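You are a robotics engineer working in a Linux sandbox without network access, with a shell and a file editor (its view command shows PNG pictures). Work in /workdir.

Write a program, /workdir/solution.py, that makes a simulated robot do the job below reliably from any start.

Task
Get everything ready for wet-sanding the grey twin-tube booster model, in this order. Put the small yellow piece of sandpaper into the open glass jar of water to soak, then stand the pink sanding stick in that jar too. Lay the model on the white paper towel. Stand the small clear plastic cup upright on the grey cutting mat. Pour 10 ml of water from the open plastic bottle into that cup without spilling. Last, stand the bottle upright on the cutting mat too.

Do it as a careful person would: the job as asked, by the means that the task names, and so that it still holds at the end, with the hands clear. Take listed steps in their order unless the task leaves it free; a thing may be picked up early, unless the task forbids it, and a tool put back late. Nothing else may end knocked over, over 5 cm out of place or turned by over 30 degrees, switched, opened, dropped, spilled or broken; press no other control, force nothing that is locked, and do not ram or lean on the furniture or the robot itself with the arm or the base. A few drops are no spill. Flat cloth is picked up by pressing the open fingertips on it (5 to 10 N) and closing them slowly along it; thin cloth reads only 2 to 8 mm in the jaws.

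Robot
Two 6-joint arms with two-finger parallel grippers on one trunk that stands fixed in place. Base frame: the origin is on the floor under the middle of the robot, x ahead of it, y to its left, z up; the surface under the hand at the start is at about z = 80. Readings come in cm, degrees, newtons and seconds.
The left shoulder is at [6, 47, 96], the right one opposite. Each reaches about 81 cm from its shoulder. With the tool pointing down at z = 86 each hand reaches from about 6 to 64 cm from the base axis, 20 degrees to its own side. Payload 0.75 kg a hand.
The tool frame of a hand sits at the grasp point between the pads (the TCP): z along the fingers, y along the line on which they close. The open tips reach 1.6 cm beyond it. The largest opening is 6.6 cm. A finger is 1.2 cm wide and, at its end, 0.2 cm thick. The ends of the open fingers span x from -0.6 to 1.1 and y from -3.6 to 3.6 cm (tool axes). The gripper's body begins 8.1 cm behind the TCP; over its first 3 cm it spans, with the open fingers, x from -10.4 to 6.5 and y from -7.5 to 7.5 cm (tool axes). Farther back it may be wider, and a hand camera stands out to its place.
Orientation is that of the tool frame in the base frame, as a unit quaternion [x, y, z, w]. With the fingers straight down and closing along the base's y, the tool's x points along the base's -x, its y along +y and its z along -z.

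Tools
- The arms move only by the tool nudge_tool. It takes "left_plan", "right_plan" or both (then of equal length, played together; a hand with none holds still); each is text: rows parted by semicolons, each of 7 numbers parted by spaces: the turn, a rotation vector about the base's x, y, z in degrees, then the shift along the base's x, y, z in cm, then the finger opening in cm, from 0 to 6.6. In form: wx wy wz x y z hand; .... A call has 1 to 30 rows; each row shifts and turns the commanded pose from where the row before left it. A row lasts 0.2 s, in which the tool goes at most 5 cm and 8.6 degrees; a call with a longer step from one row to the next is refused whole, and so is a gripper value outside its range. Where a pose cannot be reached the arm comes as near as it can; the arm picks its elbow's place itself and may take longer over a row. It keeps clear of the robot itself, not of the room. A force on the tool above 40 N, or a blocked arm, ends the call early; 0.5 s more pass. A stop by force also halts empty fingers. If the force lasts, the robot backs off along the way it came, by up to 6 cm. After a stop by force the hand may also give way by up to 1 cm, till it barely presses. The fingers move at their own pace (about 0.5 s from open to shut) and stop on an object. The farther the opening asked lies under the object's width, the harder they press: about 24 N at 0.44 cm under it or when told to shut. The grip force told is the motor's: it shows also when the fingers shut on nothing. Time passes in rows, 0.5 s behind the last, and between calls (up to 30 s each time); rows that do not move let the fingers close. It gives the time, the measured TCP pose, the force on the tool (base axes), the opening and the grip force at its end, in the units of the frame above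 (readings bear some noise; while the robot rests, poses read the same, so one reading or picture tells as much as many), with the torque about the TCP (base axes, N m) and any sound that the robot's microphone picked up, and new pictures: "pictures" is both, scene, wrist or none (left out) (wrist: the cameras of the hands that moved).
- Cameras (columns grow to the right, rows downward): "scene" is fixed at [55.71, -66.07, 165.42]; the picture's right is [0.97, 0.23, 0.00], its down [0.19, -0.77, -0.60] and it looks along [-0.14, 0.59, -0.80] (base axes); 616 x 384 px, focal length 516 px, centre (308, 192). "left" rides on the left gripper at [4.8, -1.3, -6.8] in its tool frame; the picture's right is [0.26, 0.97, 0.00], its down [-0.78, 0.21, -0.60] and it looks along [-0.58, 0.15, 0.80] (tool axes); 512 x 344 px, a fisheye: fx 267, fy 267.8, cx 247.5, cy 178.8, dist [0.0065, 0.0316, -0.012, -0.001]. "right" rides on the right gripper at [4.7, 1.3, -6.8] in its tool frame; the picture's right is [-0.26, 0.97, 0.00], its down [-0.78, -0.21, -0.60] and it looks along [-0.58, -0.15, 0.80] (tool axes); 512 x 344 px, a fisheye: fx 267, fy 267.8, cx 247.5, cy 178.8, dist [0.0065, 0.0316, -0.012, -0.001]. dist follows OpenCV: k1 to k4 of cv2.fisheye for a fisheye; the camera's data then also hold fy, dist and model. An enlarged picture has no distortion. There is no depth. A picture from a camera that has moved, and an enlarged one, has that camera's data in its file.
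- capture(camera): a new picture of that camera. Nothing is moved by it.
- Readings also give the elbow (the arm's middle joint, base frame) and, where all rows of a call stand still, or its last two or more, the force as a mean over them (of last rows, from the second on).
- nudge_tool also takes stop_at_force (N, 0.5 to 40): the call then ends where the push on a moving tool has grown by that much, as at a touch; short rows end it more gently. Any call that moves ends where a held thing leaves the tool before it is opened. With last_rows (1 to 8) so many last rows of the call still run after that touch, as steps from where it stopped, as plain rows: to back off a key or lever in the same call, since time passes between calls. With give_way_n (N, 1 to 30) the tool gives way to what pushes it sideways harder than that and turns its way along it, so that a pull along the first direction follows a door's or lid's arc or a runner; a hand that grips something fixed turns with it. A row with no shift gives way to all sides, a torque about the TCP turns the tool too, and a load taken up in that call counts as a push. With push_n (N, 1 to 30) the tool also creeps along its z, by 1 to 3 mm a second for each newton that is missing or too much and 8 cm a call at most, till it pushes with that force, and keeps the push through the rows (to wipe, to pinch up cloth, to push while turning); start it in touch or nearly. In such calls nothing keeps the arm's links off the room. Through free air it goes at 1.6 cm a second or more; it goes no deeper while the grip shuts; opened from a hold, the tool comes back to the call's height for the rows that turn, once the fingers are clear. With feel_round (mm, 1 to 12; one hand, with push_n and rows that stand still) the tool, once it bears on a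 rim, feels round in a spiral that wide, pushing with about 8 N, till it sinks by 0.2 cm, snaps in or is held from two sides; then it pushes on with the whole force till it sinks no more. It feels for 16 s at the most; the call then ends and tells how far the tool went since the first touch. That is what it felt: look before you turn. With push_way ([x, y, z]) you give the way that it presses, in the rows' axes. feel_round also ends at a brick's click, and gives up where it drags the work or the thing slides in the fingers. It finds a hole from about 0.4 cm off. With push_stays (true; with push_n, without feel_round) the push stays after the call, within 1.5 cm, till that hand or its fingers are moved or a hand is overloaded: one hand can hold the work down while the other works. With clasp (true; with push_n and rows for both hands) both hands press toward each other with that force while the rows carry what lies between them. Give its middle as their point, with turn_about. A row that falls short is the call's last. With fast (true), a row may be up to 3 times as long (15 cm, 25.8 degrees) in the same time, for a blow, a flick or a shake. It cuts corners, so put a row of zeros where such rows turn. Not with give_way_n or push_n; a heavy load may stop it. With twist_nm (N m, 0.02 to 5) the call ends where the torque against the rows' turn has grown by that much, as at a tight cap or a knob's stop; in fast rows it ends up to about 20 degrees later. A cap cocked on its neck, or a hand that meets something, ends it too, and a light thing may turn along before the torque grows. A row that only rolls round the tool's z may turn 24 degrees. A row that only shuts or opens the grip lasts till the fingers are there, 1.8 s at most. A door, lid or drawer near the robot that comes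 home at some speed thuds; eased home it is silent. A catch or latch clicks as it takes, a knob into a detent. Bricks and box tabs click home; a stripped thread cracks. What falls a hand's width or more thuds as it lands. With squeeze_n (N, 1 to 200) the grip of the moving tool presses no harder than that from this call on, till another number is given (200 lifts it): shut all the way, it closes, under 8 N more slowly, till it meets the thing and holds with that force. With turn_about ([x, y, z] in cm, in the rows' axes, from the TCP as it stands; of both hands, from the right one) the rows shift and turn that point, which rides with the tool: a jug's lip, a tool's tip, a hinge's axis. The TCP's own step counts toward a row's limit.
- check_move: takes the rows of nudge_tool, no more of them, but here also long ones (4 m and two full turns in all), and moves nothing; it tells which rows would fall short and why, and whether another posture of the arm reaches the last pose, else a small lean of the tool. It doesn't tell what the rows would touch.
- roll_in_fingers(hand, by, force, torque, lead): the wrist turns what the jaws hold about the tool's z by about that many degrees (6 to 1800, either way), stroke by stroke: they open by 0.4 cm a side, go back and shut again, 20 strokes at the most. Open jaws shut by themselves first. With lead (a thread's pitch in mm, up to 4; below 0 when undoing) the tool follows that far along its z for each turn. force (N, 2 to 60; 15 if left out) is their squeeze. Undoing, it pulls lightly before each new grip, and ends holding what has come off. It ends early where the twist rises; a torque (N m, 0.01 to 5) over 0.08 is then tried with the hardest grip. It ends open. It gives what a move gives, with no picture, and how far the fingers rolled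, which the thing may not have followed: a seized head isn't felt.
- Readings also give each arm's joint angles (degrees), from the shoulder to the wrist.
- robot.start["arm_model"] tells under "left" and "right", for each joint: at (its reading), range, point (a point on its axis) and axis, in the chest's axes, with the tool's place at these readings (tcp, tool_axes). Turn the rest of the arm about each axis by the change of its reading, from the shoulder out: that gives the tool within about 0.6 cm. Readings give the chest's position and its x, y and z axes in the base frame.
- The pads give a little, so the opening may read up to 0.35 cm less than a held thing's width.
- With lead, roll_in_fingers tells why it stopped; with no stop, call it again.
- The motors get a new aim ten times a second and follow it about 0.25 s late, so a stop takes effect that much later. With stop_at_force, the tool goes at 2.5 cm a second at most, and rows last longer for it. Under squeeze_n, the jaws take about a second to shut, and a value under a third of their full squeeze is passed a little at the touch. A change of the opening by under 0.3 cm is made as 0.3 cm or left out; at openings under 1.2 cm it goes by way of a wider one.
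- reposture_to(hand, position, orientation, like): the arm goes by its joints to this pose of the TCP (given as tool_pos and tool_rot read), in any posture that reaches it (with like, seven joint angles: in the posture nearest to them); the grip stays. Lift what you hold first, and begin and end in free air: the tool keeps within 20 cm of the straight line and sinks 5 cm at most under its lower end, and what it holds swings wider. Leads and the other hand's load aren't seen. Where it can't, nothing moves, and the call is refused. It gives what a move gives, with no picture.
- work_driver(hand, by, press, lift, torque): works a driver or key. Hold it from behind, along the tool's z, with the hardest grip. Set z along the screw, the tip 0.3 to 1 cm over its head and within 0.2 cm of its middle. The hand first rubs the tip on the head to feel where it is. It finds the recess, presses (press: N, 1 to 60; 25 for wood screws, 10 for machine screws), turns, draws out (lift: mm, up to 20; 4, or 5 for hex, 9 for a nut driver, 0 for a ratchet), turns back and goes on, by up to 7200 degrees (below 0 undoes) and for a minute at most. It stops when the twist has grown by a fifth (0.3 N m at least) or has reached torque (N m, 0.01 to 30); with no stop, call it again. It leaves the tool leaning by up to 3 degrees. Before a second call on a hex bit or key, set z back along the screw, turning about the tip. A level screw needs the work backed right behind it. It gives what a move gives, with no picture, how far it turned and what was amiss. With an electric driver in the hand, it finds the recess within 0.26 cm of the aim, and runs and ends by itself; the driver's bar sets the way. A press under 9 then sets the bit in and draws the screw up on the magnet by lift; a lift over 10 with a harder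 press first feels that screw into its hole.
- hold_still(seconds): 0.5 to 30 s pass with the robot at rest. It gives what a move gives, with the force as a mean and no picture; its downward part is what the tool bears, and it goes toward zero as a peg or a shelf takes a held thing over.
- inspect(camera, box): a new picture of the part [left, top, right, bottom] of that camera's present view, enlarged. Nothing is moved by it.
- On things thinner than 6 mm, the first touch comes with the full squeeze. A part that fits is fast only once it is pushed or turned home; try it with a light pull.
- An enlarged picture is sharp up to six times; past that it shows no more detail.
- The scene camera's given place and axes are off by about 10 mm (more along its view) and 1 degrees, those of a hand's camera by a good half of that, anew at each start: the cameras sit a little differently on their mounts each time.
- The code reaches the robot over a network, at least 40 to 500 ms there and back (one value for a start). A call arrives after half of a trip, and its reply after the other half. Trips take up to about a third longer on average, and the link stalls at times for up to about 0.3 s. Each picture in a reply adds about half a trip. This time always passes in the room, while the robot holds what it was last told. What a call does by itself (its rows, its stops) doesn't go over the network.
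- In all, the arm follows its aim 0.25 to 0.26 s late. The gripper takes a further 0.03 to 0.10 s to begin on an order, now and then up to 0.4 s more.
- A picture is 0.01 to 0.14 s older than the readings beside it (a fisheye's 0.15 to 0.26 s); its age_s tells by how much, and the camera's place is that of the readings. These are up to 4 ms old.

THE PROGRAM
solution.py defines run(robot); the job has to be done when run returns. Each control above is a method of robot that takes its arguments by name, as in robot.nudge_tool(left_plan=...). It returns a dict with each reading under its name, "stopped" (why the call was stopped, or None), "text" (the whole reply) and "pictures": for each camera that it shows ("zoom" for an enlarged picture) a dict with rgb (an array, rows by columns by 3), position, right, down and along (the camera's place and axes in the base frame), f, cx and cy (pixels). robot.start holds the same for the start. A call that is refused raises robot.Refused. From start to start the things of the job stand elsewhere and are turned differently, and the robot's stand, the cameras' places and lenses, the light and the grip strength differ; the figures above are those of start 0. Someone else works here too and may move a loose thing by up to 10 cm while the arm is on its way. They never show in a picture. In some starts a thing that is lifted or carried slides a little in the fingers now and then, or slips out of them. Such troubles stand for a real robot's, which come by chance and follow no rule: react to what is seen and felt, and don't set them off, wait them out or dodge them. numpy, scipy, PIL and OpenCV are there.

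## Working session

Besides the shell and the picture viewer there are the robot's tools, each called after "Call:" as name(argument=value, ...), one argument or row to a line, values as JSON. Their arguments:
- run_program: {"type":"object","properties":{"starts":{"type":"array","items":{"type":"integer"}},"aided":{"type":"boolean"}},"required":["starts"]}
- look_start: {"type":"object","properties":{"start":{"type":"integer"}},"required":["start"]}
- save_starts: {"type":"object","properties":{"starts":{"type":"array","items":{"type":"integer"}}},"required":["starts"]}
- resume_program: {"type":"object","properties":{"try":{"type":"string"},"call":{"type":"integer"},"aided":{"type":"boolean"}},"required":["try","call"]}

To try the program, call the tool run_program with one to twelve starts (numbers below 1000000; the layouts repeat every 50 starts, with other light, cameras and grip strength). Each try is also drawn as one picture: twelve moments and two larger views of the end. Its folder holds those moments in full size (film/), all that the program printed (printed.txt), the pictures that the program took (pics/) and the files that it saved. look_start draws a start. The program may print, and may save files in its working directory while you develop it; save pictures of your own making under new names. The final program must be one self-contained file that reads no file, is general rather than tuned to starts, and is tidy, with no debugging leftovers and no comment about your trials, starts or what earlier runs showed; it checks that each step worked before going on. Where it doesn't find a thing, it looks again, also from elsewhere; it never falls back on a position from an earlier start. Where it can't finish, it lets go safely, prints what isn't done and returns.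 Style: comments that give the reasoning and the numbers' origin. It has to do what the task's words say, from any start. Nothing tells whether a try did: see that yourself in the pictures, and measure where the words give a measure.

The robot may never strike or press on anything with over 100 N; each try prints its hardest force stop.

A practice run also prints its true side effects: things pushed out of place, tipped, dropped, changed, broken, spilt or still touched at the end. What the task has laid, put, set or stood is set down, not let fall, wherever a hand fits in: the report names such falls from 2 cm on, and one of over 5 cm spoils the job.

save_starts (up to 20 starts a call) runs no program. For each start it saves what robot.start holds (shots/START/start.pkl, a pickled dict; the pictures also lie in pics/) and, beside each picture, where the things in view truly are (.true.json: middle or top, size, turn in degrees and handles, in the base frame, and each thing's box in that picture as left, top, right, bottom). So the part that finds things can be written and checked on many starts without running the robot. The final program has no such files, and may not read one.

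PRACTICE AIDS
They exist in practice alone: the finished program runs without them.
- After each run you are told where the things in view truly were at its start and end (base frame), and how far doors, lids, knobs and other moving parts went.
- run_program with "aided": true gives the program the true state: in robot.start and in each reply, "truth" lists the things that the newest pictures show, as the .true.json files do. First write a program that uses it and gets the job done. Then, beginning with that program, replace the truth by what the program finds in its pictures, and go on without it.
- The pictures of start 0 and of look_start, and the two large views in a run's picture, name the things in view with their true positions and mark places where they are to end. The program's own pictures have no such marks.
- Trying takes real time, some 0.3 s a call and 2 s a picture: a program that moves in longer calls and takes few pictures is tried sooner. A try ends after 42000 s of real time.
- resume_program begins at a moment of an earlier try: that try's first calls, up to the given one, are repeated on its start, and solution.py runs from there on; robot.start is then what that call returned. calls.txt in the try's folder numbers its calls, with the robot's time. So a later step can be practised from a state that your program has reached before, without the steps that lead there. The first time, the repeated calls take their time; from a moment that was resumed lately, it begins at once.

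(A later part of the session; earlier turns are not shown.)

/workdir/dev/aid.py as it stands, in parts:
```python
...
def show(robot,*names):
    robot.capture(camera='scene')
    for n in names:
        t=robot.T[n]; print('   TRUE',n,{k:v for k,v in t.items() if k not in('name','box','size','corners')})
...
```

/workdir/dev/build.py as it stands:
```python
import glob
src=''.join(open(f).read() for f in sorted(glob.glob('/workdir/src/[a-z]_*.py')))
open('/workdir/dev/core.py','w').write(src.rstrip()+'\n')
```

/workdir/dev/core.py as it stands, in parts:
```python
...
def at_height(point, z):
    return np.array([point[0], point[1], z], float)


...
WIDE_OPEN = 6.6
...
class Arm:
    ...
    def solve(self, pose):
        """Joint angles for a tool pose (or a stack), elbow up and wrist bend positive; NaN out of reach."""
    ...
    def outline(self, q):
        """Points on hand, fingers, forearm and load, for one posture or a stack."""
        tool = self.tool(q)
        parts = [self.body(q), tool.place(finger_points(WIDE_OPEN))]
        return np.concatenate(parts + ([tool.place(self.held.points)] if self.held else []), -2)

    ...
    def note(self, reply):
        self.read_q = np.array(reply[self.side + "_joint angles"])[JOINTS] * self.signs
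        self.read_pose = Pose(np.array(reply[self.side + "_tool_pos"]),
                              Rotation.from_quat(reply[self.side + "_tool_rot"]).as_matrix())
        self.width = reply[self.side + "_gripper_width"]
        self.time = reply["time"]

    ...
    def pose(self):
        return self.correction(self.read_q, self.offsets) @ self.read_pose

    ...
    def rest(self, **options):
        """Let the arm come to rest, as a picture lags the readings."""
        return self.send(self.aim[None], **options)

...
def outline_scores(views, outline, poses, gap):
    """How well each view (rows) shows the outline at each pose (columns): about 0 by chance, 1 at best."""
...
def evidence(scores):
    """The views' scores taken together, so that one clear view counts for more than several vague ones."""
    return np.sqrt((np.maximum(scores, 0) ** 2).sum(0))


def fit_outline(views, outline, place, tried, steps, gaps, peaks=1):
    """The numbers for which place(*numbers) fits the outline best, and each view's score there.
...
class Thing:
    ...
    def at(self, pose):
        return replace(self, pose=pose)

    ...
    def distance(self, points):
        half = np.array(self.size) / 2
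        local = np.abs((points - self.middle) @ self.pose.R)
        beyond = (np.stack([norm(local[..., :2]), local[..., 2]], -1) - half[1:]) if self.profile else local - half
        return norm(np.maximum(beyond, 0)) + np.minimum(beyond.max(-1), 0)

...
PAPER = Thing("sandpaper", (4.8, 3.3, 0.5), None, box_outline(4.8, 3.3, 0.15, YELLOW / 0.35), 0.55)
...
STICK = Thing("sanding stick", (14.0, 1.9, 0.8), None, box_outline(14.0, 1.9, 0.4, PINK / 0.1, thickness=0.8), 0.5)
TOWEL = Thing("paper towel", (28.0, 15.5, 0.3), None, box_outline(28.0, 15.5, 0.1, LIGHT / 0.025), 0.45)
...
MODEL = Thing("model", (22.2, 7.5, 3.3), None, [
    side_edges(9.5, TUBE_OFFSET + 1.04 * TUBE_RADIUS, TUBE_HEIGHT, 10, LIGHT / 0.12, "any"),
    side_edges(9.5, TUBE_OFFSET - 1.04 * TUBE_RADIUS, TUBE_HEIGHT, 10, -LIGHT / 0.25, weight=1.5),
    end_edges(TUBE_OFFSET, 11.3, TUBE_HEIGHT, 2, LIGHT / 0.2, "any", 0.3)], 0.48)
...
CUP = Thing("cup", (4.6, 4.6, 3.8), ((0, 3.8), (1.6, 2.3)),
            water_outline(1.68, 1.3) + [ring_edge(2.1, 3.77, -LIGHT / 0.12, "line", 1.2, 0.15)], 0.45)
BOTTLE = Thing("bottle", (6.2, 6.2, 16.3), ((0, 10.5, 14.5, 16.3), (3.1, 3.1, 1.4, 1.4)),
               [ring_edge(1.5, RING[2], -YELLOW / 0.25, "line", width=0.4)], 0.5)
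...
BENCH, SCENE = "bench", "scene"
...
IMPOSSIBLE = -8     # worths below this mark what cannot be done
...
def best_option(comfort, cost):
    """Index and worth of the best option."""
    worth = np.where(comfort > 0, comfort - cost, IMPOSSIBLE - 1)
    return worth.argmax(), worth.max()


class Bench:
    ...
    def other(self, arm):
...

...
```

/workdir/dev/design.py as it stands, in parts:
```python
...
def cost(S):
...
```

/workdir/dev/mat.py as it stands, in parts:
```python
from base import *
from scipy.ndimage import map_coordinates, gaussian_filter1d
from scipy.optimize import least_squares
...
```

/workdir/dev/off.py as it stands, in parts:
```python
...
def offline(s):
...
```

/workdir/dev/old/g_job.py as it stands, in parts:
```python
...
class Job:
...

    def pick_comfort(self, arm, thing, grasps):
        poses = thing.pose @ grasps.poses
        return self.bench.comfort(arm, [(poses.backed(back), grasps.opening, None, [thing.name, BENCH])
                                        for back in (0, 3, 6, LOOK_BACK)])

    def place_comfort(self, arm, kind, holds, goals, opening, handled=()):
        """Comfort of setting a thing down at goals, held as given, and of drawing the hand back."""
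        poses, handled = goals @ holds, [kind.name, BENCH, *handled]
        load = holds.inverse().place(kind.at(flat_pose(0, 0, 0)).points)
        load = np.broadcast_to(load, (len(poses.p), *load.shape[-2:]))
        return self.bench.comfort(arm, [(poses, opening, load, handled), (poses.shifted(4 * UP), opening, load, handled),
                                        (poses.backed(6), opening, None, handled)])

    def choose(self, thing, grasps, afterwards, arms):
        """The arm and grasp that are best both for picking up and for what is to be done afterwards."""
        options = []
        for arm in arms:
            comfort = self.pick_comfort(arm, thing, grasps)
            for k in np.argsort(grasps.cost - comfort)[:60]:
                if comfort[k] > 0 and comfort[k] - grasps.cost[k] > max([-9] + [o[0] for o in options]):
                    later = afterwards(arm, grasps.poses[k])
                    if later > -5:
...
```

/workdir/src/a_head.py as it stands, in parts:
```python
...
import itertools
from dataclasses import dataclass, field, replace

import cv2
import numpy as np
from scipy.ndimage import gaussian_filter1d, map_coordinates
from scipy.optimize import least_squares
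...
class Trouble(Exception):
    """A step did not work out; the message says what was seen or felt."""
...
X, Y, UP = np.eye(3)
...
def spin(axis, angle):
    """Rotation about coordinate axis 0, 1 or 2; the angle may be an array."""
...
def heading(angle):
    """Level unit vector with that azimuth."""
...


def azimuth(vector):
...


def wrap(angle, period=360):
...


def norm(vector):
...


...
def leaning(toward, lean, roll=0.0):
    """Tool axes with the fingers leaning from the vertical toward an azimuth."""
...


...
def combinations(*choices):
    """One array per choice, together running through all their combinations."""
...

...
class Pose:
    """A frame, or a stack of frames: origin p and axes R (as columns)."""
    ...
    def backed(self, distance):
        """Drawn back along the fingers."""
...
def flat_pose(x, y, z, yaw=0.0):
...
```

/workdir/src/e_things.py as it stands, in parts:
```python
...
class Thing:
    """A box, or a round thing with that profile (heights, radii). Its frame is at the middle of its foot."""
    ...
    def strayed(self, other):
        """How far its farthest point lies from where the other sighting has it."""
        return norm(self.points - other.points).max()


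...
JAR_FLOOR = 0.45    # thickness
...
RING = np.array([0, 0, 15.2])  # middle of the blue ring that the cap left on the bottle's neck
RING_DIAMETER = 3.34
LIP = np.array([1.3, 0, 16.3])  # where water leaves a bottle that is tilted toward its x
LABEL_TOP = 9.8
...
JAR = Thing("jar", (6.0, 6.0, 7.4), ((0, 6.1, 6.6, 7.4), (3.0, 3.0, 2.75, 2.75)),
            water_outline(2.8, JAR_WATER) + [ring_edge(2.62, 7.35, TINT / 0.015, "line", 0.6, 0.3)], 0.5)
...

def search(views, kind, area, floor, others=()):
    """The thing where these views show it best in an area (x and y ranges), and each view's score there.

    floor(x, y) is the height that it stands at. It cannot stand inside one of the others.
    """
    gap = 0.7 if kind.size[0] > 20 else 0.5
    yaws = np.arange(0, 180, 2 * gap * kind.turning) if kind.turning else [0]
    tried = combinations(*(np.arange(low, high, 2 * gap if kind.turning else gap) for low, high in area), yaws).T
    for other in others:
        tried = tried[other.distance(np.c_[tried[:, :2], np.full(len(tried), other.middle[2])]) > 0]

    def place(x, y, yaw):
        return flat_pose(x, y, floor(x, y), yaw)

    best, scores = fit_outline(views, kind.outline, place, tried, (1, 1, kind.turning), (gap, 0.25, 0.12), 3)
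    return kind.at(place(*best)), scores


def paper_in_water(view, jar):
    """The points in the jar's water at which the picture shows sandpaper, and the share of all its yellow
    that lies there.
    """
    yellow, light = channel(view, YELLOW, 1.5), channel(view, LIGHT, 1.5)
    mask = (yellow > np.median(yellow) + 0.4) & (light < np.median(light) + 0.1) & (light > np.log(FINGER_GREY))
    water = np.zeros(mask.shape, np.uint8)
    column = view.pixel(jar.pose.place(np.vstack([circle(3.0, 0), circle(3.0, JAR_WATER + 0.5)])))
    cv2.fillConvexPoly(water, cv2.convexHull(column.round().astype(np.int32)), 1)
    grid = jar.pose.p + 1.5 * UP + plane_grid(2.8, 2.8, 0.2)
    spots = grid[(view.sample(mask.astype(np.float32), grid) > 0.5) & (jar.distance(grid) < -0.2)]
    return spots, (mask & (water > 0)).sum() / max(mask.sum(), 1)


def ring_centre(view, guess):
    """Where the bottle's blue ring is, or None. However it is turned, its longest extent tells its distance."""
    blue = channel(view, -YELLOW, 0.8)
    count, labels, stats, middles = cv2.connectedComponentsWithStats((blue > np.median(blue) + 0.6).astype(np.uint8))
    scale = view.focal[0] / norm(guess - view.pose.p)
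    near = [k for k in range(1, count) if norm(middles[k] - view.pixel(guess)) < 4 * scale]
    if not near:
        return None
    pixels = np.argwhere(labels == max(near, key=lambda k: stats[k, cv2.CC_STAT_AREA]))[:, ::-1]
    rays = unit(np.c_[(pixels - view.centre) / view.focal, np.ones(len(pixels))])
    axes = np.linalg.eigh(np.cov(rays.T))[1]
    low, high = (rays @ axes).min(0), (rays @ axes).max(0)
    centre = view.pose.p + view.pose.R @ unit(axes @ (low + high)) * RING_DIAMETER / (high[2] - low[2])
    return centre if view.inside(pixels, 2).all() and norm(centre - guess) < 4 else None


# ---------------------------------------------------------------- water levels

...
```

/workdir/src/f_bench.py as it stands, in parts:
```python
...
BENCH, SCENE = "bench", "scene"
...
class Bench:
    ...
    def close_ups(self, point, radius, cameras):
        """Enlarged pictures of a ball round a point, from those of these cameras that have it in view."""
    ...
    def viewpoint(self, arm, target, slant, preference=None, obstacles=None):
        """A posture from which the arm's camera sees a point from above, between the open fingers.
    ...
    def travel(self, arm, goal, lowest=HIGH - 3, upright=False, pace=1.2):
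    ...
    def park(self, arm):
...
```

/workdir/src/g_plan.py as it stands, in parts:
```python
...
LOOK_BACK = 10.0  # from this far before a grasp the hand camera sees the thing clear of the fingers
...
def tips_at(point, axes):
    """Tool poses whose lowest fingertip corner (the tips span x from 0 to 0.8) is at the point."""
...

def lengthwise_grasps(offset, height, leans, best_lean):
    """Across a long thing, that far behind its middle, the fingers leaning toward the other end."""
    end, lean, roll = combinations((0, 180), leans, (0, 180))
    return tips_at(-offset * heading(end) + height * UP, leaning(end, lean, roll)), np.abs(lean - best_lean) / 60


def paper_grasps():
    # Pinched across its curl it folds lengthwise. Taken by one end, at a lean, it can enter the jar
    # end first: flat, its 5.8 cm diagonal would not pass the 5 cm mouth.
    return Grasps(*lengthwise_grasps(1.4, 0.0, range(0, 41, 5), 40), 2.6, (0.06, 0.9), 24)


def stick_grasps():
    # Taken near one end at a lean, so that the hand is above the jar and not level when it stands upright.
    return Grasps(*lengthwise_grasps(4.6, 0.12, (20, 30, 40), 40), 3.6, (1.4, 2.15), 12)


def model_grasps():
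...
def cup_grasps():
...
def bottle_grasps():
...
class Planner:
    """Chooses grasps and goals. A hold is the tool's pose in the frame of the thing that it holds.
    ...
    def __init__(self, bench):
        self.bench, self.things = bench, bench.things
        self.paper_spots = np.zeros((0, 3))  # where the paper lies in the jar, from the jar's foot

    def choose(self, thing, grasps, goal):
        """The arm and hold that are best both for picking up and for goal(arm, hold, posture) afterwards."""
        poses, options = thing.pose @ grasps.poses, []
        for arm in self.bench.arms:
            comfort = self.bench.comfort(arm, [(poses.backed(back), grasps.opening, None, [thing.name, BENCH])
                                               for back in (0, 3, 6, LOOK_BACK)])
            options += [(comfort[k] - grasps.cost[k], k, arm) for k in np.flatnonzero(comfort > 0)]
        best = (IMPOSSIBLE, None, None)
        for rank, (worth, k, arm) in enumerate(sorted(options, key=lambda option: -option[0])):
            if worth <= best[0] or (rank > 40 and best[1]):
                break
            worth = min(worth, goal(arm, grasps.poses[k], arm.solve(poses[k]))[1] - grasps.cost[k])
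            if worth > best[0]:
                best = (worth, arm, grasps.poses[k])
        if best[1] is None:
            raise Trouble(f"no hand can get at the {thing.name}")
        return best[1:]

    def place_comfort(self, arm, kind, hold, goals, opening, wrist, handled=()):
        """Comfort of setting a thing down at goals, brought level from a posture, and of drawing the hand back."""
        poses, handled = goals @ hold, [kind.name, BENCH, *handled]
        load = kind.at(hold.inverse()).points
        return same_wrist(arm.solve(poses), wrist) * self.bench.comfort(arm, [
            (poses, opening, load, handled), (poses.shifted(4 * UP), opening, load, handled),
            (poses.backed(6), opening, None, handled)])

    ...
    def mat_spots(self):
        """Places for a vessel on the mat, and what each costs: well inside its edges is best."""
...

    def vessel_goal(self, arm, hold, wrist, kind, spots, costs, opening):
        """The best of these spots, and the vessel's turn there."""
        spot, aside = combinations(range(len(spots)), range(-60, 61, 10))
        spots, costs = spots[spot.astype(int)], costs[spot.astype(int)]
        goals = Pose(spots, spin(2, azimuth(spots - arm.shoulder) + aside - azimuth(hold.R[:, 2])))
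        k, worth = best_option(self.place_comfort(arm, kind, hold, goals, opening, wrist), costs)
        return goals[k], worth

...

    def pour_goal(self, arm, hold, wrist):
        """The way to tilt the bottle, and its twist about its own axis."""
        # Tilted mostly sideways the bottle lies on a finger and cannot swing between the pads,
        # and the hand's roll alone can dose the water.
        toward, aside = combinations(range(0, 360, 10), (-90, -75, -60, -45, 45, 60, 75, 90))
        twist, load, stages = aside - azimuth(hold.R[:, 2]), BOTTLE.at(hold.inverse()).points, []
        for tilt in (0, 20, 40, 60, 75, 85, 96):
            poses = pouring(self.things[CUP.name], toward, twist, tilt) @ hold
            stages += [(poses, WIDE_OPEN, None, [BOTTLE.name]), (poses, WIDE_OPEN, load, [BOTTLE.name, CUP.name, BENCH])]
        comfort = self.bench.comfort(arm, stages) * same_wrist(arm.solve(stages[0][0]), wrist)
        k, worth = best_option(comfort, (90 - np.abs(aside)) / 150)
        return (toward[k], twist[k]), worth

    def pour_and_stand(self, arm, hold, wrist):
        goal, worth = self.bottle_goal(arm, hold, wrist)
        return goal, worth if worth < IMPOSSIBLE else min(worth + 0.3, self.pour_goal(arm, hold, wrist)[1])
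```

```bash
cd /workdir && cp -r src dev/old/src_v2 && python3 - <<'EOF'
import re
p='src/g_plan.py'; s=open(p).read()
s=s.replace('''def lengthwise_grasps(offset, height, leans, best_lean):
    """Across a long thing, that far behind its middle, the fingers leaning toward the other end."""
    end, lean, roll = combinations((0, 180), leans, (0, 180))
    return tips_at(-offset * heading(end) + height * UP, leaning(end, lean, roll)), np.abs(lean - best_lean) / 60
''','''def lengthwise_grasps(offsets, height):
    """Across a long thing, that far behind its middle, the fingers leaning toward the other end."""
    end, offset, lean, roll = combinations((0, 180), offsets, range(0, 41, 5), (0, 180))
    poses = tips_at(-offset[:, None] * heading(end) + height * UP, leaning(end, lean, roll))
    return poses, (40 - lean) / 60 + (max(offsets) - offset) / 8
''')
s=s.replace("lengthwise_grasps(1.4, 0.0, range(0, 41, 5), 40)","lengthwise_grasps([1.4], 0.0)")
s=s.replace("lengthwise_grasps(4.6, 0.12, (20, 30, 40), 40)","lengthwise_grasps([2.8, 4.6], 0.12)")
a=s.index('    def choose(self'); b=s.index('    def place_comfort')
s=s[:a]+'''    def pick_comfort(self, arm, thing, grasps):
        return self.bench.comfort(arm, [((thing.pose @ grasps.poses).backed(back), grasps.opening, None,
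                                         [thing.name, BENCH]) for back in (0, 3, 6, LOOK_BACK)])

    def choose(self, thing, grasps, goal):
        """Worth, arm and hold that are best both for picking up and for goal(arm, hold, posture) afterwards."""
        options = []
        for arm in self.bench.arms:
            comfort = self.pick_comfort(arm, thing, grasps)
            options += [(comfort[k] - grasps.cost[k], k, arm) for k in np.flatnonzero(comfort > 0)]
        best = (IMPOSSIBLE, None, None)
        for rank, (worth, k, arm) in enumerate(sorted(options, key=lambda option: -option[0])):
            if worth <= best[0] or (rank > 40 and best[1]):
                break
            hold = grasps.poses[k]
            worth = min(worth, goal(arm, hold, arm.solve(thing.pose @ hold))[1] - grasps.cost[k])
            if worth > best[0]:
                best = (worth, arm, hold)
        return best

'''+s[b:]
a=s.index('    def vessel_goal'); b=s.index('    def pour_goal')
s=s[:a]+'''    def vessel_goal(self, kind, spots, costs, arm, hold, wrist):
        """The best of these spots, and the vessel's turn there."""
        spot, aside = combinations(range(len(spots)), range(-60, 61, 10))
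        spots, costs = spots[spot.astype(int)], costs[spot.astype(int)]
        goals = Pose(spots, spin(2, azimuth(spots - arm.shoulder) + aside - azimuth(hold.R[:, 2])))
        k, worth = best_option(self.place_comfort(arm, kind, hold, goals, WIDE_OPEN, wrist), costs)
        return goals[k], worth

    def cup_goal(self):
        """The goal function for the cup. Both arms must reach it there, one to pour and one to watch."""
        spots, costs = self.mat_spots()
        strains = []
        for arm in self.bench.arms:
            # Beyond 66 cm from the shoulder the ways to tilt the bottle run out, beyond 74 cm the views from above.
            far, other_far = (norm((spots - one.shoulder)[:, :2]) for one in (arm, self.bench.other(arm)))
            needs_relay = self.pick_comfort(arm, self.things[BOTTLE.name], bottle_grasps()).max() < 0.5
            strains.append((np.maximum(far - 66, 0) + np.maximum(other_far - 74, 0)) / 4 + far / 100 + 0.7 * needs_relay)
        costs = costs + np.min(strains, 0)
        best = np.argsort(costs)[:24]
        return partial(self.vessel_goal, CUP, spots[best], costs[best] - costs.min())

    def bottle_goal(self, arm, hold, wrist):
        spots, costs = self.mat_spots()
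        gap = self.things[CUP.name].distance(spots)
        best = np.argsort(np.where(gap > 4.8, norm(spots - arm.shoulder) + gap, np.inf))[:12]
        return self.vessel_goal(BOTTLE, spots[best], costs[best], arm, hold, wrist)

    def relay_goal(self, thing, grasps, goal):
        """The goal function for a vessel that no hand can take to its goal at once: of the places that other
        things have left free, the best one to go on from.
        """
        costs = []
        for spot in self.vacant:
            self.things[thing.name] = thing.at(flat_pose(*spot))
            costs.append(1 - self.choose(self.things[thing.name], grasps, goal)[0])
        self.things[thing.name] = thing
        return partial(self.vessel_goal, thing, np.array(self.vacant), np.array(costs))

'''+s[b:]
s=s.replace('''        self.paper_spots = np.zeros((0, 3))  # where the paper lies in the jar, from the jar's foot
''','''        self.paper_spots = np.zeros((0, 3))  # where the paper lies in the jar, from the jar's foot
        self.vacant = []                     # places on the bare bench from which things were taken
''')
s=s.replace('''        return goal, worth if worth < IMPOSSIBLE else min(worth + 0.3, self.pour_goal(arm, hold, wrist)[1])
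''','''        if worth > IMPOSSIBLE:
            worth = min(worth + 0.3, self.pour_goal(arm, hold, wrist)[1])
        return goal, worth if worth > 0 else IMPOSSIBLE - 1  # no spare is too little, as the bottle may slide
''')
open(p,'w').write(s)
p='src/a_head.py'; s=open(p).read()
s=s.replace("from dataclasses import dataclass, field, replace\n","from dataclasses import dataclass, replace\nfrom functools import partial\n").replace("from scipy.ndimage import gaussian_filter1d, map_coordinates","from scipy.ndimage import map_coordinates")
open(p,'w').write(s)
EOF
grep -n "field(\|gaussian_filter1d" src/*.py; python3 dev/build.py; cat > dev/t3.py <<'EOF'
from off import *
import time,sys
lean=lambda P:int(np.degrees(np.arccos(-P.R[2,2])).round())
def pick(P,kind,gr,goal,tag=''):
    b=P.bench; t=b.things[kind.name]; t0=time.process_time()
    w0,a,h=P.choose(t,gr,goal)
    if a is None:
        if kind.profile and not tag: return pick(P,kind,gr,P.relay_goal(t,gr,goal),'RELAY ')+pick(P,kind,gr,goal,' ')
        raise Trouble(kind.name)
    g=t.pose@h; q=a.solve(g)
    c=b.comfort(a,[(g[None].backed(k),gr.opening,None,[t.name,BENCH]) for k in (0,3,6,10)])[0]
    G,w=goal(a,h,q); x=''
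    if kind is BOTTLE and 'R' not in tag:
        (tw,tt),w2=P.pour_goal(a,h,q); x=f'pour {tw:.0f} {wrap(tt+azimuth(h.R[:,2])):.0f} w{w2:.1f}'
    if kind is not MODEL: P.vacant.append(t.pose.p)
    if kind is PAPER: del b.things[kind.name]
    else: b.things[kind.name]=kind.at(G)
    return f'{tag}{kind.name[-5:]} {a.side[0]}{lean(g):2d} c{c:.1f} w{w:.1f} {(G.p-b.mat.p)[:2].round() if kind in (CUP,BOTTLE) else ""}{x} {time.process_time()-t0:.0f}s| '
for s in eval(sys.argv[1]):
    b=offline(s); P=Planner(b); b.things[TOWEL.name]=b.towel; o=''
    for k,gr,goal in ((PAPER,paper_grasps(),P.paper_goal),(STICK,stick_grasps(),P.stick_goal),(MODEL,model_grasps(),P.model_goal),(CUP,cup_grasps(),None),(BOTTLE,bottle_grasps(),P.pour_and_stand)):
        try: o+=pick(P,k,gr,goal or P.cup_goal())
        except (Trouble,KeyError) as e: o+='!!'+str(e)+' | '
    print(s,o,flush=True)
EOF
cd dev && (OMP_NUM_THREADS=1 python3 t3.py 'range(0,18)' > t3a.txt 2>&1 & OMP_NUM_THREADS=1 python3 t3.py 'range(18,35)' > t3b.txt 2>&1; wait; cat t3a.txt t3b.txt)
```

```text
0 paper r25 c0.3 w0.4  2s| stick l35 c1.0 w0.7  0s| model r30 c0.8 w1.0  0s| cup l40 c1.0 w0.7 [-12.  18.] 2s| ottle l78 c1.0 w0.6 [-4. 18.]pour 240 45 w0.6 4s| 
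1 paper r40 c0.5 w0.6  1s| stick r20 c0.5 w0.7  0s| model r30 c1.0 w1.0  0s| cup r10 c1.0 w0.1 [-13.  10.] 1s| ottle r72 c1.0 w0.2 [-13.  18.]pour 320 45 w0.2 5s| 
2 paper r25 c0.3 w0.4  1s| stick l20 c1.0 w0.8  0s| model r30 c0.8 w1.0  0s| cup r10 c1.0 w-0.2 [-13.   5.] 1s| RELAY ottle l72 c1.0 w-0.0 [-33.  18.] 1s|  ottle r65 c0.7 w0.2 [-5.  2.]pour 10 60 w0.2 8s| 
3 paper r25 c0.3 w0.4  2s| stick r20 c0.9 w0.8  0s| model r30 c0.8 w1.0  0s| cup l40 c1.0 w1.0 [-12.  18.] 2s| ottle l72 c1.0 w0.5 [-4. 18.]pour 240 45 w0.5 4s| 
4 paper r40 c0.5 w0.6  1s| stick r40 c0.9 w0.8  0s| model r30 c0.9 w1.0  0s| cup r30 c1.0 w0.7 [-12.  13.] 5s| ottle r65 c0.5 w0.1 [-12.   5.]pour 130 -45 w0.1 3s| 
5 paper r25 c0.3 w0.4  2s| stick r40 c1.0 w1.0  0s| model r40 c0.8 w0.9  0s| cup l30 c1.0 w0.6 [-13.  18.] 2s| ottle l72 c1.0 w0.5 [-12.  10.]pour 40 -45 w0.5 3s| 
6 paper r40 c0.5 w0.6  1s| stick r25 c1.0 w0.9  0s| model r30 c1.0 w1.0  0s| cup l40 c1.0 w0.1 [-13.  18.] 0s| RELAY ottle l78 c1.0 w0.4 [-42.  10.] 1s|  ottle r78 c0.6 w0.5 [-12.  10.]pour 120 -45 w0.5 4s| 
7 paper r40 c0.5 w0.6  1s| stick l15 c0.6 w0.5  0s| model r30 c1.0 w1.0  0s| cup r40 c1.0 w1.0 [-12.  13.] 2s| ottle r65 c0.7 w0.2 [-8.  5.]pour 80 -60 w0.2 6s| 
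8 paper r25 c0.3 w0.4  2s| stick l30 c0.3 w0.5  0s| model r40 c0.8 w0.9  0s| cup r10 c1.0 w0.2 [-13.   5.] 1s| ottle r65 c0.6 w0.3 [-5.  2.]pour 130 -45 w0.3 6s| 
9 paper r25 c0.3 w0.4  2s| stick r40 c1.0 w1.0  0s| model r40 c0.8 w0.9  0s| cup l40 c1.0 w0.7 [-13.  18.] 5s| ottle l72 c1.0 w0.5 [-12.  10.]pour 40 -45 w0.5 3s| 
10 paper r25 c0.3 w0.4  2s| stick l25 c1.0 w0.9  0s| model r30 c0.8 w1.0  0s| cup l30 c1.0 w0.6 [-13.  19.] 1s| ottle l72 c1.0 w0.5 [-12.  11.]pour 30 -45 w0.5 5s| 
11 paper r40 c0.5 w0.6  1s| stick r40 c0.7 w1.0  0s| model r30 c1.0 w1.0  0s| cup r30 c1.0 w1.0 [-12.  13.] 1s| ottle r72 c0.9 w0.6 [-10.   5.]pour 120 -45 w0.6 4s| 
12 paper r25 c0.3 w0.4  2s| stick l25 c1.0 w0.9  0s| model r30 c0.8 w1.0  0s| cup r20 c1.0 w0.2 [-13.   7.] 1s| ottle r72 c0.3 w0.5 [-7.  2.]pour 70 -60 w0.5 8s| 
13 paper r40 c0.8 w0.6  1s| stick r25 c0.9 w0.8  0s| model r40 c0.7 w0.9  0s| cup r40 c0.8 w0.9 [-13.  13.] 1s| RELAY ottle l78 c1.0 w-0.2 [-42.  18.] 1s|  ottle r72 c0.9 w0.1 [-10.   3.]pour 80 -60 w0.1 3s| 
14 paper r25 c0.3 w0.4  3s| stick r20 c0.8 w0.9  0s| model r30 c0.8 w1.0  0s| cup r40 c0.5 w0.4 [-12.   8.] 1s| RELAY ottle l78 c1.0 w0.4 [-42.  23.] 1s|  ottle r72 c0.7 w0.5 [-7.  2.]pour 120 -45 w0.5 6s| 
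15 paper r25 c0.3 w0.4  2s| stick r25 c0.8 w0.9  0s| model r30 c0.8 w1.0  0s| cup r30 c1.0 w0.9 [-12.   7.] 2s| ottle r72 c1.0 w0.5 [-5.  2.]pour 120 -45 w0.5 7s| 
16 paper r25 c0.3 w0.4  2s| stick r20 c1.0 w0.9  0s| model r30 c0.8 w1.0  0s| cup l40 c0.4 w0.7 [-12.  19.] 0s| ottle l72 c1.0 w0.5 [-4. 19.]pour 240 45 w0.5 3s| 
17 paper r25 c0.6 w0.5  1s| stick r30 c0.6 w0.6  1s| model r30 c0.8 w1.0  0s| cup l30 c0.4 w0.6 [-13.  18.] 0s| ottle l72 c1.0 w0.5 [-5. 18.]pour 240 45 w0.5 3s| 
18 paper r25 c0.3 w0.4  2s| stick r15 c1.0 w0.7  1s| model r40 c0.8 w0.9  0s| cup l40 c1.0 w0.8 [-12.  18.] 2s| ottle l78 c1.0 w0.6 [-4. 18.]pour 240 45 w0.6 3s| 
19 paper r25 c0.3 w0.4  2s| stick l40 c0.6 w0.6  0s| model r30 c0.8 w1.0  0s| cup r10 c1.0 w0.2 [-13.   5.] 1s| ottle r84 c0.5 w0.5 [-7.  2.]pour 20 60 w0.5 5s| 
20 paper r25 c0.3 w0.4  2s| stick l15 c0.6 w0.5  0s| model r30 c0.8 w1.0  0s| cup r30 c1.0 w1.0 [-12.   8.] 1s| ottle r72 c0.7 w0.5 [-7.  2.]pour 320 45 w0.5 8s| 
21 paper r25 c0.3 w0.4  2s| stick l 5 c1.0 w0.8  0s| model r30 c0.8 w1.0  0s| cup l40 c1.0 w0.9 [-12.  18.] 1s| ottle l78 c1.0 w0.6 [-4. 18.]pour 240 45 w0.6 4s| 
22 paper r40 c0.8 w0.6  1s| stick r15 c1.0 w0.9  0s| model r30 c0.2 w1.0  0s| cup r30 c1.0 w0.5 [-13.  11.] 1s| ottle r78 c0.9 w0.2 [-7.  8.]pour 320 45 w0.2 2s| 
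23 paper r40 c0.5 w0.6  1s| stick l 5 c1.0 w0.8  0s| model r30 c1.0 w1.0  0s| cup r10 c1.0 w0.0 [-13.  10.] 1s| ottle r65 c0.7 w0.5 [-12.   2.]pour 110 -45 w0.5 6s| 
24 paper r25 c0.3 w0.4  2s| stick r20 c1.0 w0.9  0s| model r30 c0.8 w1.0  0s| cup r30 c1.0 w1.0 [-12.   8.] 1s| ottle r72 c1.0 w0.0 [-12.  16.]pour 320 45 w0.0 4s| 
25 paper r25 c0.5 w0.4  1s| stick l10 c0.9 w0.8  0s| model r40 c0.2 w0.9  0s| cup l30 c1.0 w1.0 [-12.  18.] 2s| ottle l72 c1.0 w0.5 [-13.   8.]pour 240 45 w0.5 6s| 
26 paper r40 c0.8 w0.6  1s| stick r20 c1.0 w0.9  0s| model r30 c0.3 w1.0  0s| cup r30 c1.0 w0.5 [-13.  11.] 1s| ottle r84 c0.1 w0.1 [-8.  2.]pour 120 -45 w0.1 9s| 
27 paper r25 c0.3 w0.4  1s| stick r15 c0.5 w0.6  0s| model r30 c0.8 w1.0  0s| cup r30 c1.0 w0.7 [-12.   7.] 3s| RELAY ottle l78 c1.0 w0.1 [-42.  26.] 1s|  ottle r78 c1.0 w0.1 [-5.  2.]pour 120 -45 w0.1 6s| 
28 paper r40 c0.5 w0.6  1s| stick r20 c1.0 w0.9  0s| model r30 c0.9 w1.0  0s| cup r10 c1.0 w0.0 [-13.  10.] 1s| ottle r72 c1.0 w0.2 [-13.  18.]pour 320 45 w0.2 5s| 
29 paper r40 c0.8 w0.6  1s| stick r25 c1.0 w0.9  0s| model r40 c0.7 w0.9  0s| cup r30 c1.0 w0.5 [-13.  11.] 2s| RELAY ottle l78 c1.0 w0.3 [-28.  15.] 1s|  ottle r72 c0.8 w0.5 [-8.  2.]pour 110 -45 w0.5 5s| 
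30 paper r25 c0.5 w0.4  1s| stick r40 c1.0 w0.8  0s| model r40 c0.2 w0.9  0s| cup r40 c0.5 w0.0 [-13.  13.] 2s| RELAY ottle l78 c0.9 w0.4 [-39.  22.] 1s|  ottle l78 c1.0 w0.5 [-7. 18.]pour 350 -60 w0.5 8s| 
31 paper r40 c0.8 w0.6  1s| stick r40 c1.0 w0.8  0s| model r40 c0.7 w0.9  0s| cup r30 c0.3 w0.5 [-13.  11.] 0s| RELAY ottle l72 c1.0 w0.4 [-42.   4.] 1s|  ottle r72 c0.9 w0.5 [-12.   3.]pour 110 -45 w0.5 9s| 
32 paper r25 c0.3 w0.4  3s| stick r20 c0.9 w0.9  0s| model r30 c0.8 w1.0  0s| cup l30 c1.0 w0.5 [-13.  18.] 1s| ottle l78 c1.0 w0.5 [-5. 18.]pour 350 -60 w0.5 6s| 
33 paper r25 c0.3 w0.4  3s| stick r25 c0.7 w0.7  0s| model r30 c0.8 w1.0  0s| cup l40 c1.0 w1.0 [-12.  18.] 5s| ottle l72 c1.0 w0.5 [-12.  10.]pour 30 -45 w0.5 5s| 
34 paper r40 c0.8 w0.6  1s| stick r25 c1.0 w0.9  0s| model r40 c0.7 w0.9  0s| cup r30 c0.0 w0.4 [-13.  11.] 0s| ottle r72 c1.0 w0.4 [-12.   3.]pour 110 -45 w0.4 3s| 
```

```bash
cd /workdir && python3 - <<'EOF'
p='src/g_plan.py'; s=open(p).read()
old=s[s.index("        strains = []\n"):s.index("        costs = costs + np.min(strains, 0)")]
new='''        strains = []
        for arm in self.bench.arms:
            # Beyond 66 cm from the shoulder the ways to tilt the bottle run out, beyond 74 cm the views from above.
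            far, other_far = (norm((spots - one.shoulder)[:, :2]) for one in (arm, self.bench.other(arm)))
            ways = (self.pick_comfort(arm, self.things[BOTTLE.name], bottle_grasps()) > 0.5).sum()
            strains.append((np.maximum(far - 66, 0) + np.maximum(other_far - 74, 0)) / 4 + far / 100
                           + 0.8 * max(1 - ways / 40, 0))
'''
s=s.replace(old,new).replace("worth if worth > 0 else IMPOSSIBLE - 1  # no spare is too little, as the bottle may slide","worth if worth > -0.15 else IMPOSSIBLE - 1  # keep a little spare, as the bottle may slide")
open(p,'w').write(s)
EOF
python3 dev/build.py; cd dev && (OMP_NUM_THREADS=1 python3 t3.py 'range(0,18)' > t3a.txt 2>&1 & OMP_NUM_THREADS=1 python3 t3.py 'range(18,35)' > t3b.txt 2>&1; wait; cat t3a.txt t3b.txt | sed 's/ paper.*model[^|]*|//')
```

```text
0 cup l40 c1.0 w0.8 [-12.  18.] 2s| ottle l78 c1.0 w0.6 [-4. 18.]pour 240 45 w0.6 3s| 
1 cup r10 c1.0 w0.1 [-13.  10.] 1s| ottle r72 c1.0 w0.2 [-13.  18.]pour 320 45 w0.2 4s| 
2 cup r20 c1.0 w-0.2 [-12.   7.] 1s| RELAY ottle l72 c1.0 w-0.2 [-33.  18.] 1s|  ottle r65 c0.7 w-0.0 [-5.  2.]pour 130 -45 w-0.0 6s| 
3 cup l40 c1.0 w1.0 [-12.  18.] 1s| ottle l72 c1.0 w0.5 [-4. 18.]pour 240 45 w0.5 3s| 
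4 cup r30 c1.0 w0.7 [-12.  13.] 3s| ottle r72 c0.7 w-0.1 [-12.   5.]pour 130 -45 w-0.1 1s| 
5 cup l30 c1.0 w0.6 [-13.  18.] 1s| ottle l72 c1.0 w0.5 [-12.  10.]pour 40 -45 w0.5 2s| 
6 cup l40 c1.0 w0.1 [-13.  18.] 0s| ottle l72 c1.0 w-0.1 [-5. 19.]pour 0 -60 w-0.1 2s| 
7 cup r40 c1.0 w1.0 [-12.  13.] 1s| ottle r72 c1.0 w-0.1 [-10.   2.]pour 80 -60 w-0.1 2s| 
8 cup r20 c1.0 w-0.2 [-12.   7.] 1s| ottle r65 c0.6 w0.1 [-5.  2.]pour 130 -45 w0.1 5s| 
9 cup l40 c1.0 w0.7 [-13.  18.] 3s| ottle l72 c1.0 w0.5 [-12.  10.]pour 40 -45 w0.5 2s| 
10 cup l30 c1.0 w0.6 [-13.  19.] 1s| ottle l72 c1.0 w0.5 [-12.  11.]pour 30 -45 w0.5 4s| 
11 cup r30 c1.0 w1.0 [-12.  13.] 1s| ottle r72 c0.9 w0.6 [-10.   5.]pour 120 -45 w0.6 3s| 
12 cup r20 c1.0 w0.1 [-13.   7.] 1s| ottle l78 c1.0 w-0.1 [-12.  15.]pour 30 -60 w-0.1 3s| 
13 cup r40 c0.8 w0.9 [-13.  13.] 1s| RELAY ottle l78 c1.0 w-0.2 [-42.  18.] 1s|  ottle r72 c0.9 w0.1 [-10.   3.]pour 80 -60 w0.1 2s| 
14 cup l40 c0.5 w0.4 [-13.  16.] 1s| RELAY ottle l78 c1.0 w0.4 [-42.  23.] 1s|  ottle l78 c1.0 w0.5 [-7. 19.]pour 240 45 w0.5 5s| 
15 cup l40 c1.0 w1.0 [-12.  18.] 2s| ottle l78 c1.0 w0.6 [-4. 18.]pour 240 45 w0.6 5s| 
16 cup l40 c0.4 w0.7 [-12.  19.] 0s| ottle l72 c1.0 w0.5 [-4. 19.]pour 240 45 w0.5 3s| 
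17 cup l30 c0.4 w0.6 [-13.  18.] 0s| ottle l72 c1.0 w0.5 [-5. 18.]pour 240 45 w0.5 2s| 
18 cup l40 c1.0 w1.0 [-12.  18.] 2s| ottle l78 c1.0 w0.6 [-4. 18.]pour 240 45 w0.6 2s| 
19 cup r20 c1.0 w0.4 [-13.   7.] 1s| ottle r84 c0.5 w0.5 [-5.  3.]pour 20 60 w0.5 4s| 
20 cup l40 c1.0 w1.0 [-12.  18.] 2s| ottle l78 c1.0 w0.6 [-4. 18.]pour 240 45 w0.6 5s| 
21 cup l40 c1.0 w1.0 [-12.  18.] 1s| ottle l78 c1.0 w0.6 [-4. 18.]pour 240 45 w0.6 3s| 
22 cup r30 c1.0 w0.5 [-13.  11.] 1s| ottle r78 c0.9 w0.2 [-7.  8.]pour 320 45 w0.2 2s| 
23 cup r10 c1.0 w0.0 [-13.  10.] 1s| ottle r65 c0.7 w0.5 [-12.   2.]pour 110 -45 w0.5 5s| 
24 cup r30 c1.0 w0.8 [-12.   8.] 1s| ottle r78 c0.9 w-0.1 [-12.  16.]pour 320 45 w-0.1 3s| 
25 cup l30 c1.0 w1.0 [-12.  18.] 2s| ottle l72 c1.0 w0.5 [-13.   8.]pour 240 45 w0.5 5s| 
26 cup r30 c1.0 w0.5 [-13.  11.] 0s| ottle r78 c0.8 w-0.1 [-8.  2.]pour 120 -45 w-0.1 2s| 
27 cup r30 c1.0 w0.4 [-12.   7.] 1s| ottle r72 c0.1 w-0.0 [-5.  2.]pour 130 -45 w-0.0 12s| 
28 cup r10 c1.0 w0.0 [-13.  10.] 1s| ottle r72 c1.0 w0.2 [-13.  18.]pour 320 45 w0.2 4s| 
29 cup r30 c1.0 w0.5 [-13.  11.] 1s| RELAY ottle l78 c1.0 w0.3 [-28.  15.] 1s|  ottle r72 c0.8 w0.5 [-8.  2.]pour 110 -45 w0.5 4s| 
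30 cup r40 c0.5 w0.0 [-13.  13.] 1s| ottle r65 c0.3 w-0.1 [-10.   5.]pour 320 60 w-0.1 7s| 
31 cup r30 c0.3 w0.5 [-13.  11.] 0s| RELAY ottle l72 c1.0 w0.4 [-42.   4.] 1s|  ottle r72 c0.9 w0.5 [-12.   3.]pour 110 -45 w0.5 7s| 
32 cup l20 c1.0 w-0.1 [-13.  19.] 0s| ottle l78 c1.0 w0.5 [-5. 18.]pour 350 -60 w0.5 6s| 
33 cup l40 c1.0 w1.0 [-12.  18.] 3s| ottle l72 c1.0 w0.5 [-12.  10.]pour 30 -45 w0.5 4s| 
34 cup r30 c0.0 w0.4 [-13.  11.] 0s| ottle r72 c1.0 w0.4 [-12.   3.]pour 110 -45 w0.4 3s| 
```

```bash
cd /workdir && cat > src/h_look.py <<'EOF'
# ---------------------------------------------------------------- looking

WORK_AREA = ((21, 76), (-56, 34))  # x and y of the bench within the hands' reach
# Points to look down on; each picture covers 17 cm round one. The second sweep looks between the first one's.
SWEEPS = ([(36, 15), (38, -34), (36, -10), (58, -12)], [(50, 8), (28, 4), (28, -20), (48, -22), (56, -40)])
UNSEEN = Thing("things not yet seen", (200, 200, BOTTLE.height), pose=flat_pose(0, 0, TABLE))
DISPLACED = 12.0  # someone may move a thing by 10 cm


class Lookout:
    """Keeps bench.things in line with what the cameras show."""

    def __init__(self, bench):
        self.bench, self.things = bench, bench.things

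    def floor(self, x, y):
        local = (np.stack(np.broadcast_arrays(x, y, MAT_TOP), -1) - self.bench.mat.p) @ self.bench.mat.R
        return np.where((np.abs(local[..., :2]) < MAT_HALF).all(-1), MAT_TOP, TABLE)

    def place(self, x, y, yaw):
        return flat_pose(x, y, self.floor(x, y), yaw)

    def views(self, point, radius):
        return self.bench.close_ups(point, radius, [SCENE, *self.bench.arms])

    def from_above(self, point, radius, slant=10, arm=None, preference=None):
        """A close-up by a hand camera that is brought over a point; by default that of the nearer hand."""
        arm = arm or min(self.bench.arms, key=lambda arm: norm(point - arm.shoulder))
        self.bench.park(self.bench.other(arm))
        arm.opening = WIDE_OPEN
        self.bench.travel(arm, self.bench.viewpoint(arm, point, slant, preference))
        arm.rest()
        return self.bench.close_ups(point, radius, [arm])

    def search(self, kind, views, area):
        """The thing where these views show it best in an area (x and y ranges), and the evidence for it."""
        gap = 0.7 if kind.size[0] > 20 else 0.5
        yaws = np.arange(0, 180, 2 * gap * kind.turning) if kind.turning else [0]
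        tried = combinations(*(np.arange(low, high, 2 * gap if kind.turning else gap) for low, high in area), yaws).T
        for other in (JAR, BOTTLE):  # water in these must not be taken for the cup's, or each other's
            if other.name in self.things and other.name != kind.name:
                tried = tried[norm(tried[:, :2] - self.things[other.name].pose.p[:2]) > 4]
        best, scores = fit_outline(views, kind.outline, self.place, tried, (1, 1, kind.turning), (gap, 0.25, 0.12), 3)
        return kind.at(self.place(*best)), evidence(scores)

    def refine(self, thing, views, gaps=(0.25, 0.12)):
        """The same within a centimetre of where it is taken to be."""
        start = (*thing.pose.p[:2], azimuth(thing.pose.R[:, 0]))
        best, scores = fit_outline(views, thing.outline, self.place, start, (1, 1, thing.turning), gaps)
        return thing.at(self.place(*best)), evidence(scores)

    def track(self, kind, views, caution=0.0):
        """Bring a thing's place up to date; whether these views show it is returned."""
        thing = self.things[kind.name]
        stayed, for_stayed = self.refine(thing, views)
        moved, for_moved = self.search(thing, views, [(c - DISPLACED, c + DISPLACED) for c in thing.pose.p[:2]])
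        note("track", name=kind.name, views=views, thing=thing, stayed=(stayed, for_stayed), moved=(moved, for_moved))
        if for_moved > max(thing.sure + caution, 1.2 * for_stayed):
            print(f"the {kind.name} is {norm(moved.pose.p - thing.pose.p):.1f} cm from where it was taken to be")
            self.things[kind.name] = moved
            return True
        if for_stayed > 0.85 * thing.sure and not caution:
            self.things[kind.name] = stayed
        return for_stayed > 0.85 * thing.sure

    def glance(self, point, kind=None, arm=None):
        """Look round a point from where the cameras are, for the tall things and for this one.

        The camera of the arm that is to handle it has the last word, as it is nearest and moves with the fingers.
        """
        views = self.views(point, 17)
        for tall in (BOTTLE, JAR):
            if tall.name in self.things and not (kind and kind.name == tall.name):
                self.track(tall, views, caution=0.15)
        seen = kind is not None and self.track(kind, views)
        if kind and arm:
            thing = self.things[kind.name]
            own = self.bench.close_ups(thing.middle, norm(thing.size) / 2 + 1.5, [arm])
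            close, for_close = self.refine(thing, own, (0.25, 0.12, 0.07))
            note("own", name=kind.name, views=own, thing=thing, stayed=(close, for_close))
            if for_close > 0.85 * thing.sure:
                self.things[kind.name] = close
                return True
        return seen

    def survey(self, kinds):
        """Find things anywhere in reach. Meanwhile the hands stay above the tallest."""
        self.things[UNSEEN.name] = UNSEEN
        try:
            for sweep in SWEEPS:
                views = []
                for spot in sweep:
                    views += self.from_above(at_height(spot, TABLE + 3), 17)
                self.bench.park_both()
                for spot in sweep:
                    views += self.bench.close_ups(at_height(spot, TABLE + 3), 17, [SCENE])
                missing = []
                for kind in kinds:
                    found, sure = self.search(kind, views, WORK_AREA)
                    note("survey", name=kind.name, views=views if kind is kinds[0] else [], moved=(found, sure))
                    if sure > kind.sure:
                        self.things[kind.name] = found
                    else:
                        missing.append(kind)
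                kinds = missing
                if not missing:
                    return
        finally:
            del self.things[UNSEEN.name]
        raise Trouble("not to be seen: " + ", ".join(kind.name for kind in kinds))

    def find(self, kind):
        """Look for a thing from above where it was last, from the side, and failing that everywhere."""
        point = self.things[kind.name].middle
        for slant in (10, 35):
            views = self.from_above(point, 17, slant) + self.bench.close_ups(point, 17, [SCENE])
            if self.track(kind, views):
                return
        self.survey([kind])

    def gauge(self, arm):
        """See how the held thing sits now: it may slide along its length and swing between the pads."""
        held, tool = arm.held, arm.pose
        length = held.pose.R[:, np.argmax(held.size)]

        def shifted(slide, swing):
            return Pose(np.zeros(3), spin(1, swing)) @ Pose(held.pose.p + np.multiply.outer(slide, length), held.pose.R)

        views = self.views((tool @ held.pose).place(held.outline[0].points).mean(0), 9 if held.profile else 13)
        before = evidence(outline_scores(views, held.outline, tool @ shifted(np.zeros(1), np.zeros(1)), 0.12))[0]
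        tried = combinations(np.arange(-4, 4.1, 0.5), np.arange(-30, 31, 3)).T
        best, scores = fit_outline(views, held.outline, lambda *numbers: tool @ shifted(*numbers), tried, (1, 7),
                                   (0.4, 0.25, 0.12), 2)
        note("gauge", name=held.name, views=views, thing=held.at(tool @ held.pose), best=best, before=before,
             moved=(held.at(tool @ shifted(*best)), evidence(scores)), scores=scores)
        if evidence(scores) > max(held.sure, 1.15 * before):
            arm.held = held.at(shifted(*best))

    def paper_in_jar(self):
        """Where the paper lies in the jar's water, from the jar's foot; None if no look from above shows it there."""
        for slant in (0, 20):
            views = self.from_above(self.things[JAR.name].middle, 7, slant)
            self.track(JAR, views)
            jar = self.things[JAR.name]
            spots, share = paper_in_water(views[0], jar)
            note("paper", views=views, thing=jar, spots=spots, share=share)
            # 25 spots are a square centimetre: about what it shows when it stands on edge.
            if len(spots) > 25 and share > 0.75:
                return spots - jar.pose.p
        return None

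    def stick_in_jar(self):
        """The stick as it leans in the jar, its foot at the wall; None if it is not seen so."""
        def place(toward, lean):
            axes = spin(2, toward) @ spin(1, 90 + lean)
            foot = self.things[JAR.name].pose.p - 2.1 * heading(toward) + (JAR_FLOOR + 0.2) * UP
            return Pose(foot - axes @ [STICK.size[0] / 2, 0, STICK.height / 2], axes) @ flat_pose(0, 0, 0, 0)

        for slant in (None, 15, 40):
            middle = self.things[JAR.name].pose.p + 7 * UP
            views = self.views(middle, 11) if slant is None else self.from_above(middle, 11, slant)
            tried = combinations(range(0, 360, 6), range(20, 41, 4)).T
            best, scores = fit_outline(views, STICK.outline, place, tried, (9, 5), (0.4, 0.25), 2)
            note("stick", views=views, moved=(STICK.at(place(*best)), evidence(scores)), best=best, scores=scores)
            if evidence(scores) > 0.4:
                return STICK.at(place(*best))
        return None


EOF
python3 - <<'EOF'
p='/workdir/src/e_things.py'; s=open(p).read()
a=s.index('def search(views'); b=s.index('def paper_in_water')
s=s[:a]+s[b:]
a=s.index('def ring_centre'); b=s.index('# ---------------------------------------------------------------- water levels')
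s=s[:a]+s[b:]
s=s.replace("RING_DIAMETER = 3.34\n","")
s=s.replace('''        return norm(self.points - other.points).max()
''','''        return cKDTree(other.points).query(self.points)[0].max()
''').replace('"""How far its farthest point lies from where the other sighting has it."""','"""How far its farthest point lies from the other sighting of it."""')
open(p,'w').write(s)
p='/workdir/src/f_bench.py'; s=open(p).read()
s=s.rstrip('\n')+'''

    def park_both(self):
        for arm in self.arms:
            self.park(arm)


'''
open(p,'w').write(s)
EOF
grep -n "def stick_goal" -A12 src/g_plan.py | head -20
```

```text
140:    def stick_goal(self, arm, hold, _):
141-        """The stick's pose leaning in the jar, a little steeper than it comes to rest there (33 degrees)."""
142-        jar, lower = self.things[JAR.name], -np.sign(hold.p[0])
143-        toward, lean = combinations(range(0, 360, 10), (-24, 24))
144-        axes = spin(2, toward) @ spin(1, 90 + lean) @ spin(2, 90 - 90 * lower)
145-        aside = heading(toward) * np.sign(lean)[:, None]
146-        foot = jar.pose.p - 1.5 * aside + (JAR_FLOOR + 0.2) * UP
147-        goals = Pose(foot - axes @ [lower * STICK.size[0] / 2, 0, STICK.height / 2], axes)
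148-        poses = goals @ hold
149-        comfort = self.bench.comfort(arm, [(stage, 3.6, None, [STICK.name]) for stage in (
150-            poses, poses.backed(6), poses.shifted(1.5 * aside + 11 * UP))])
151-        # Its top should stay out of the way of the hands that come for the other things,
152-        # and its foot is better off beside the paper than on it.
```

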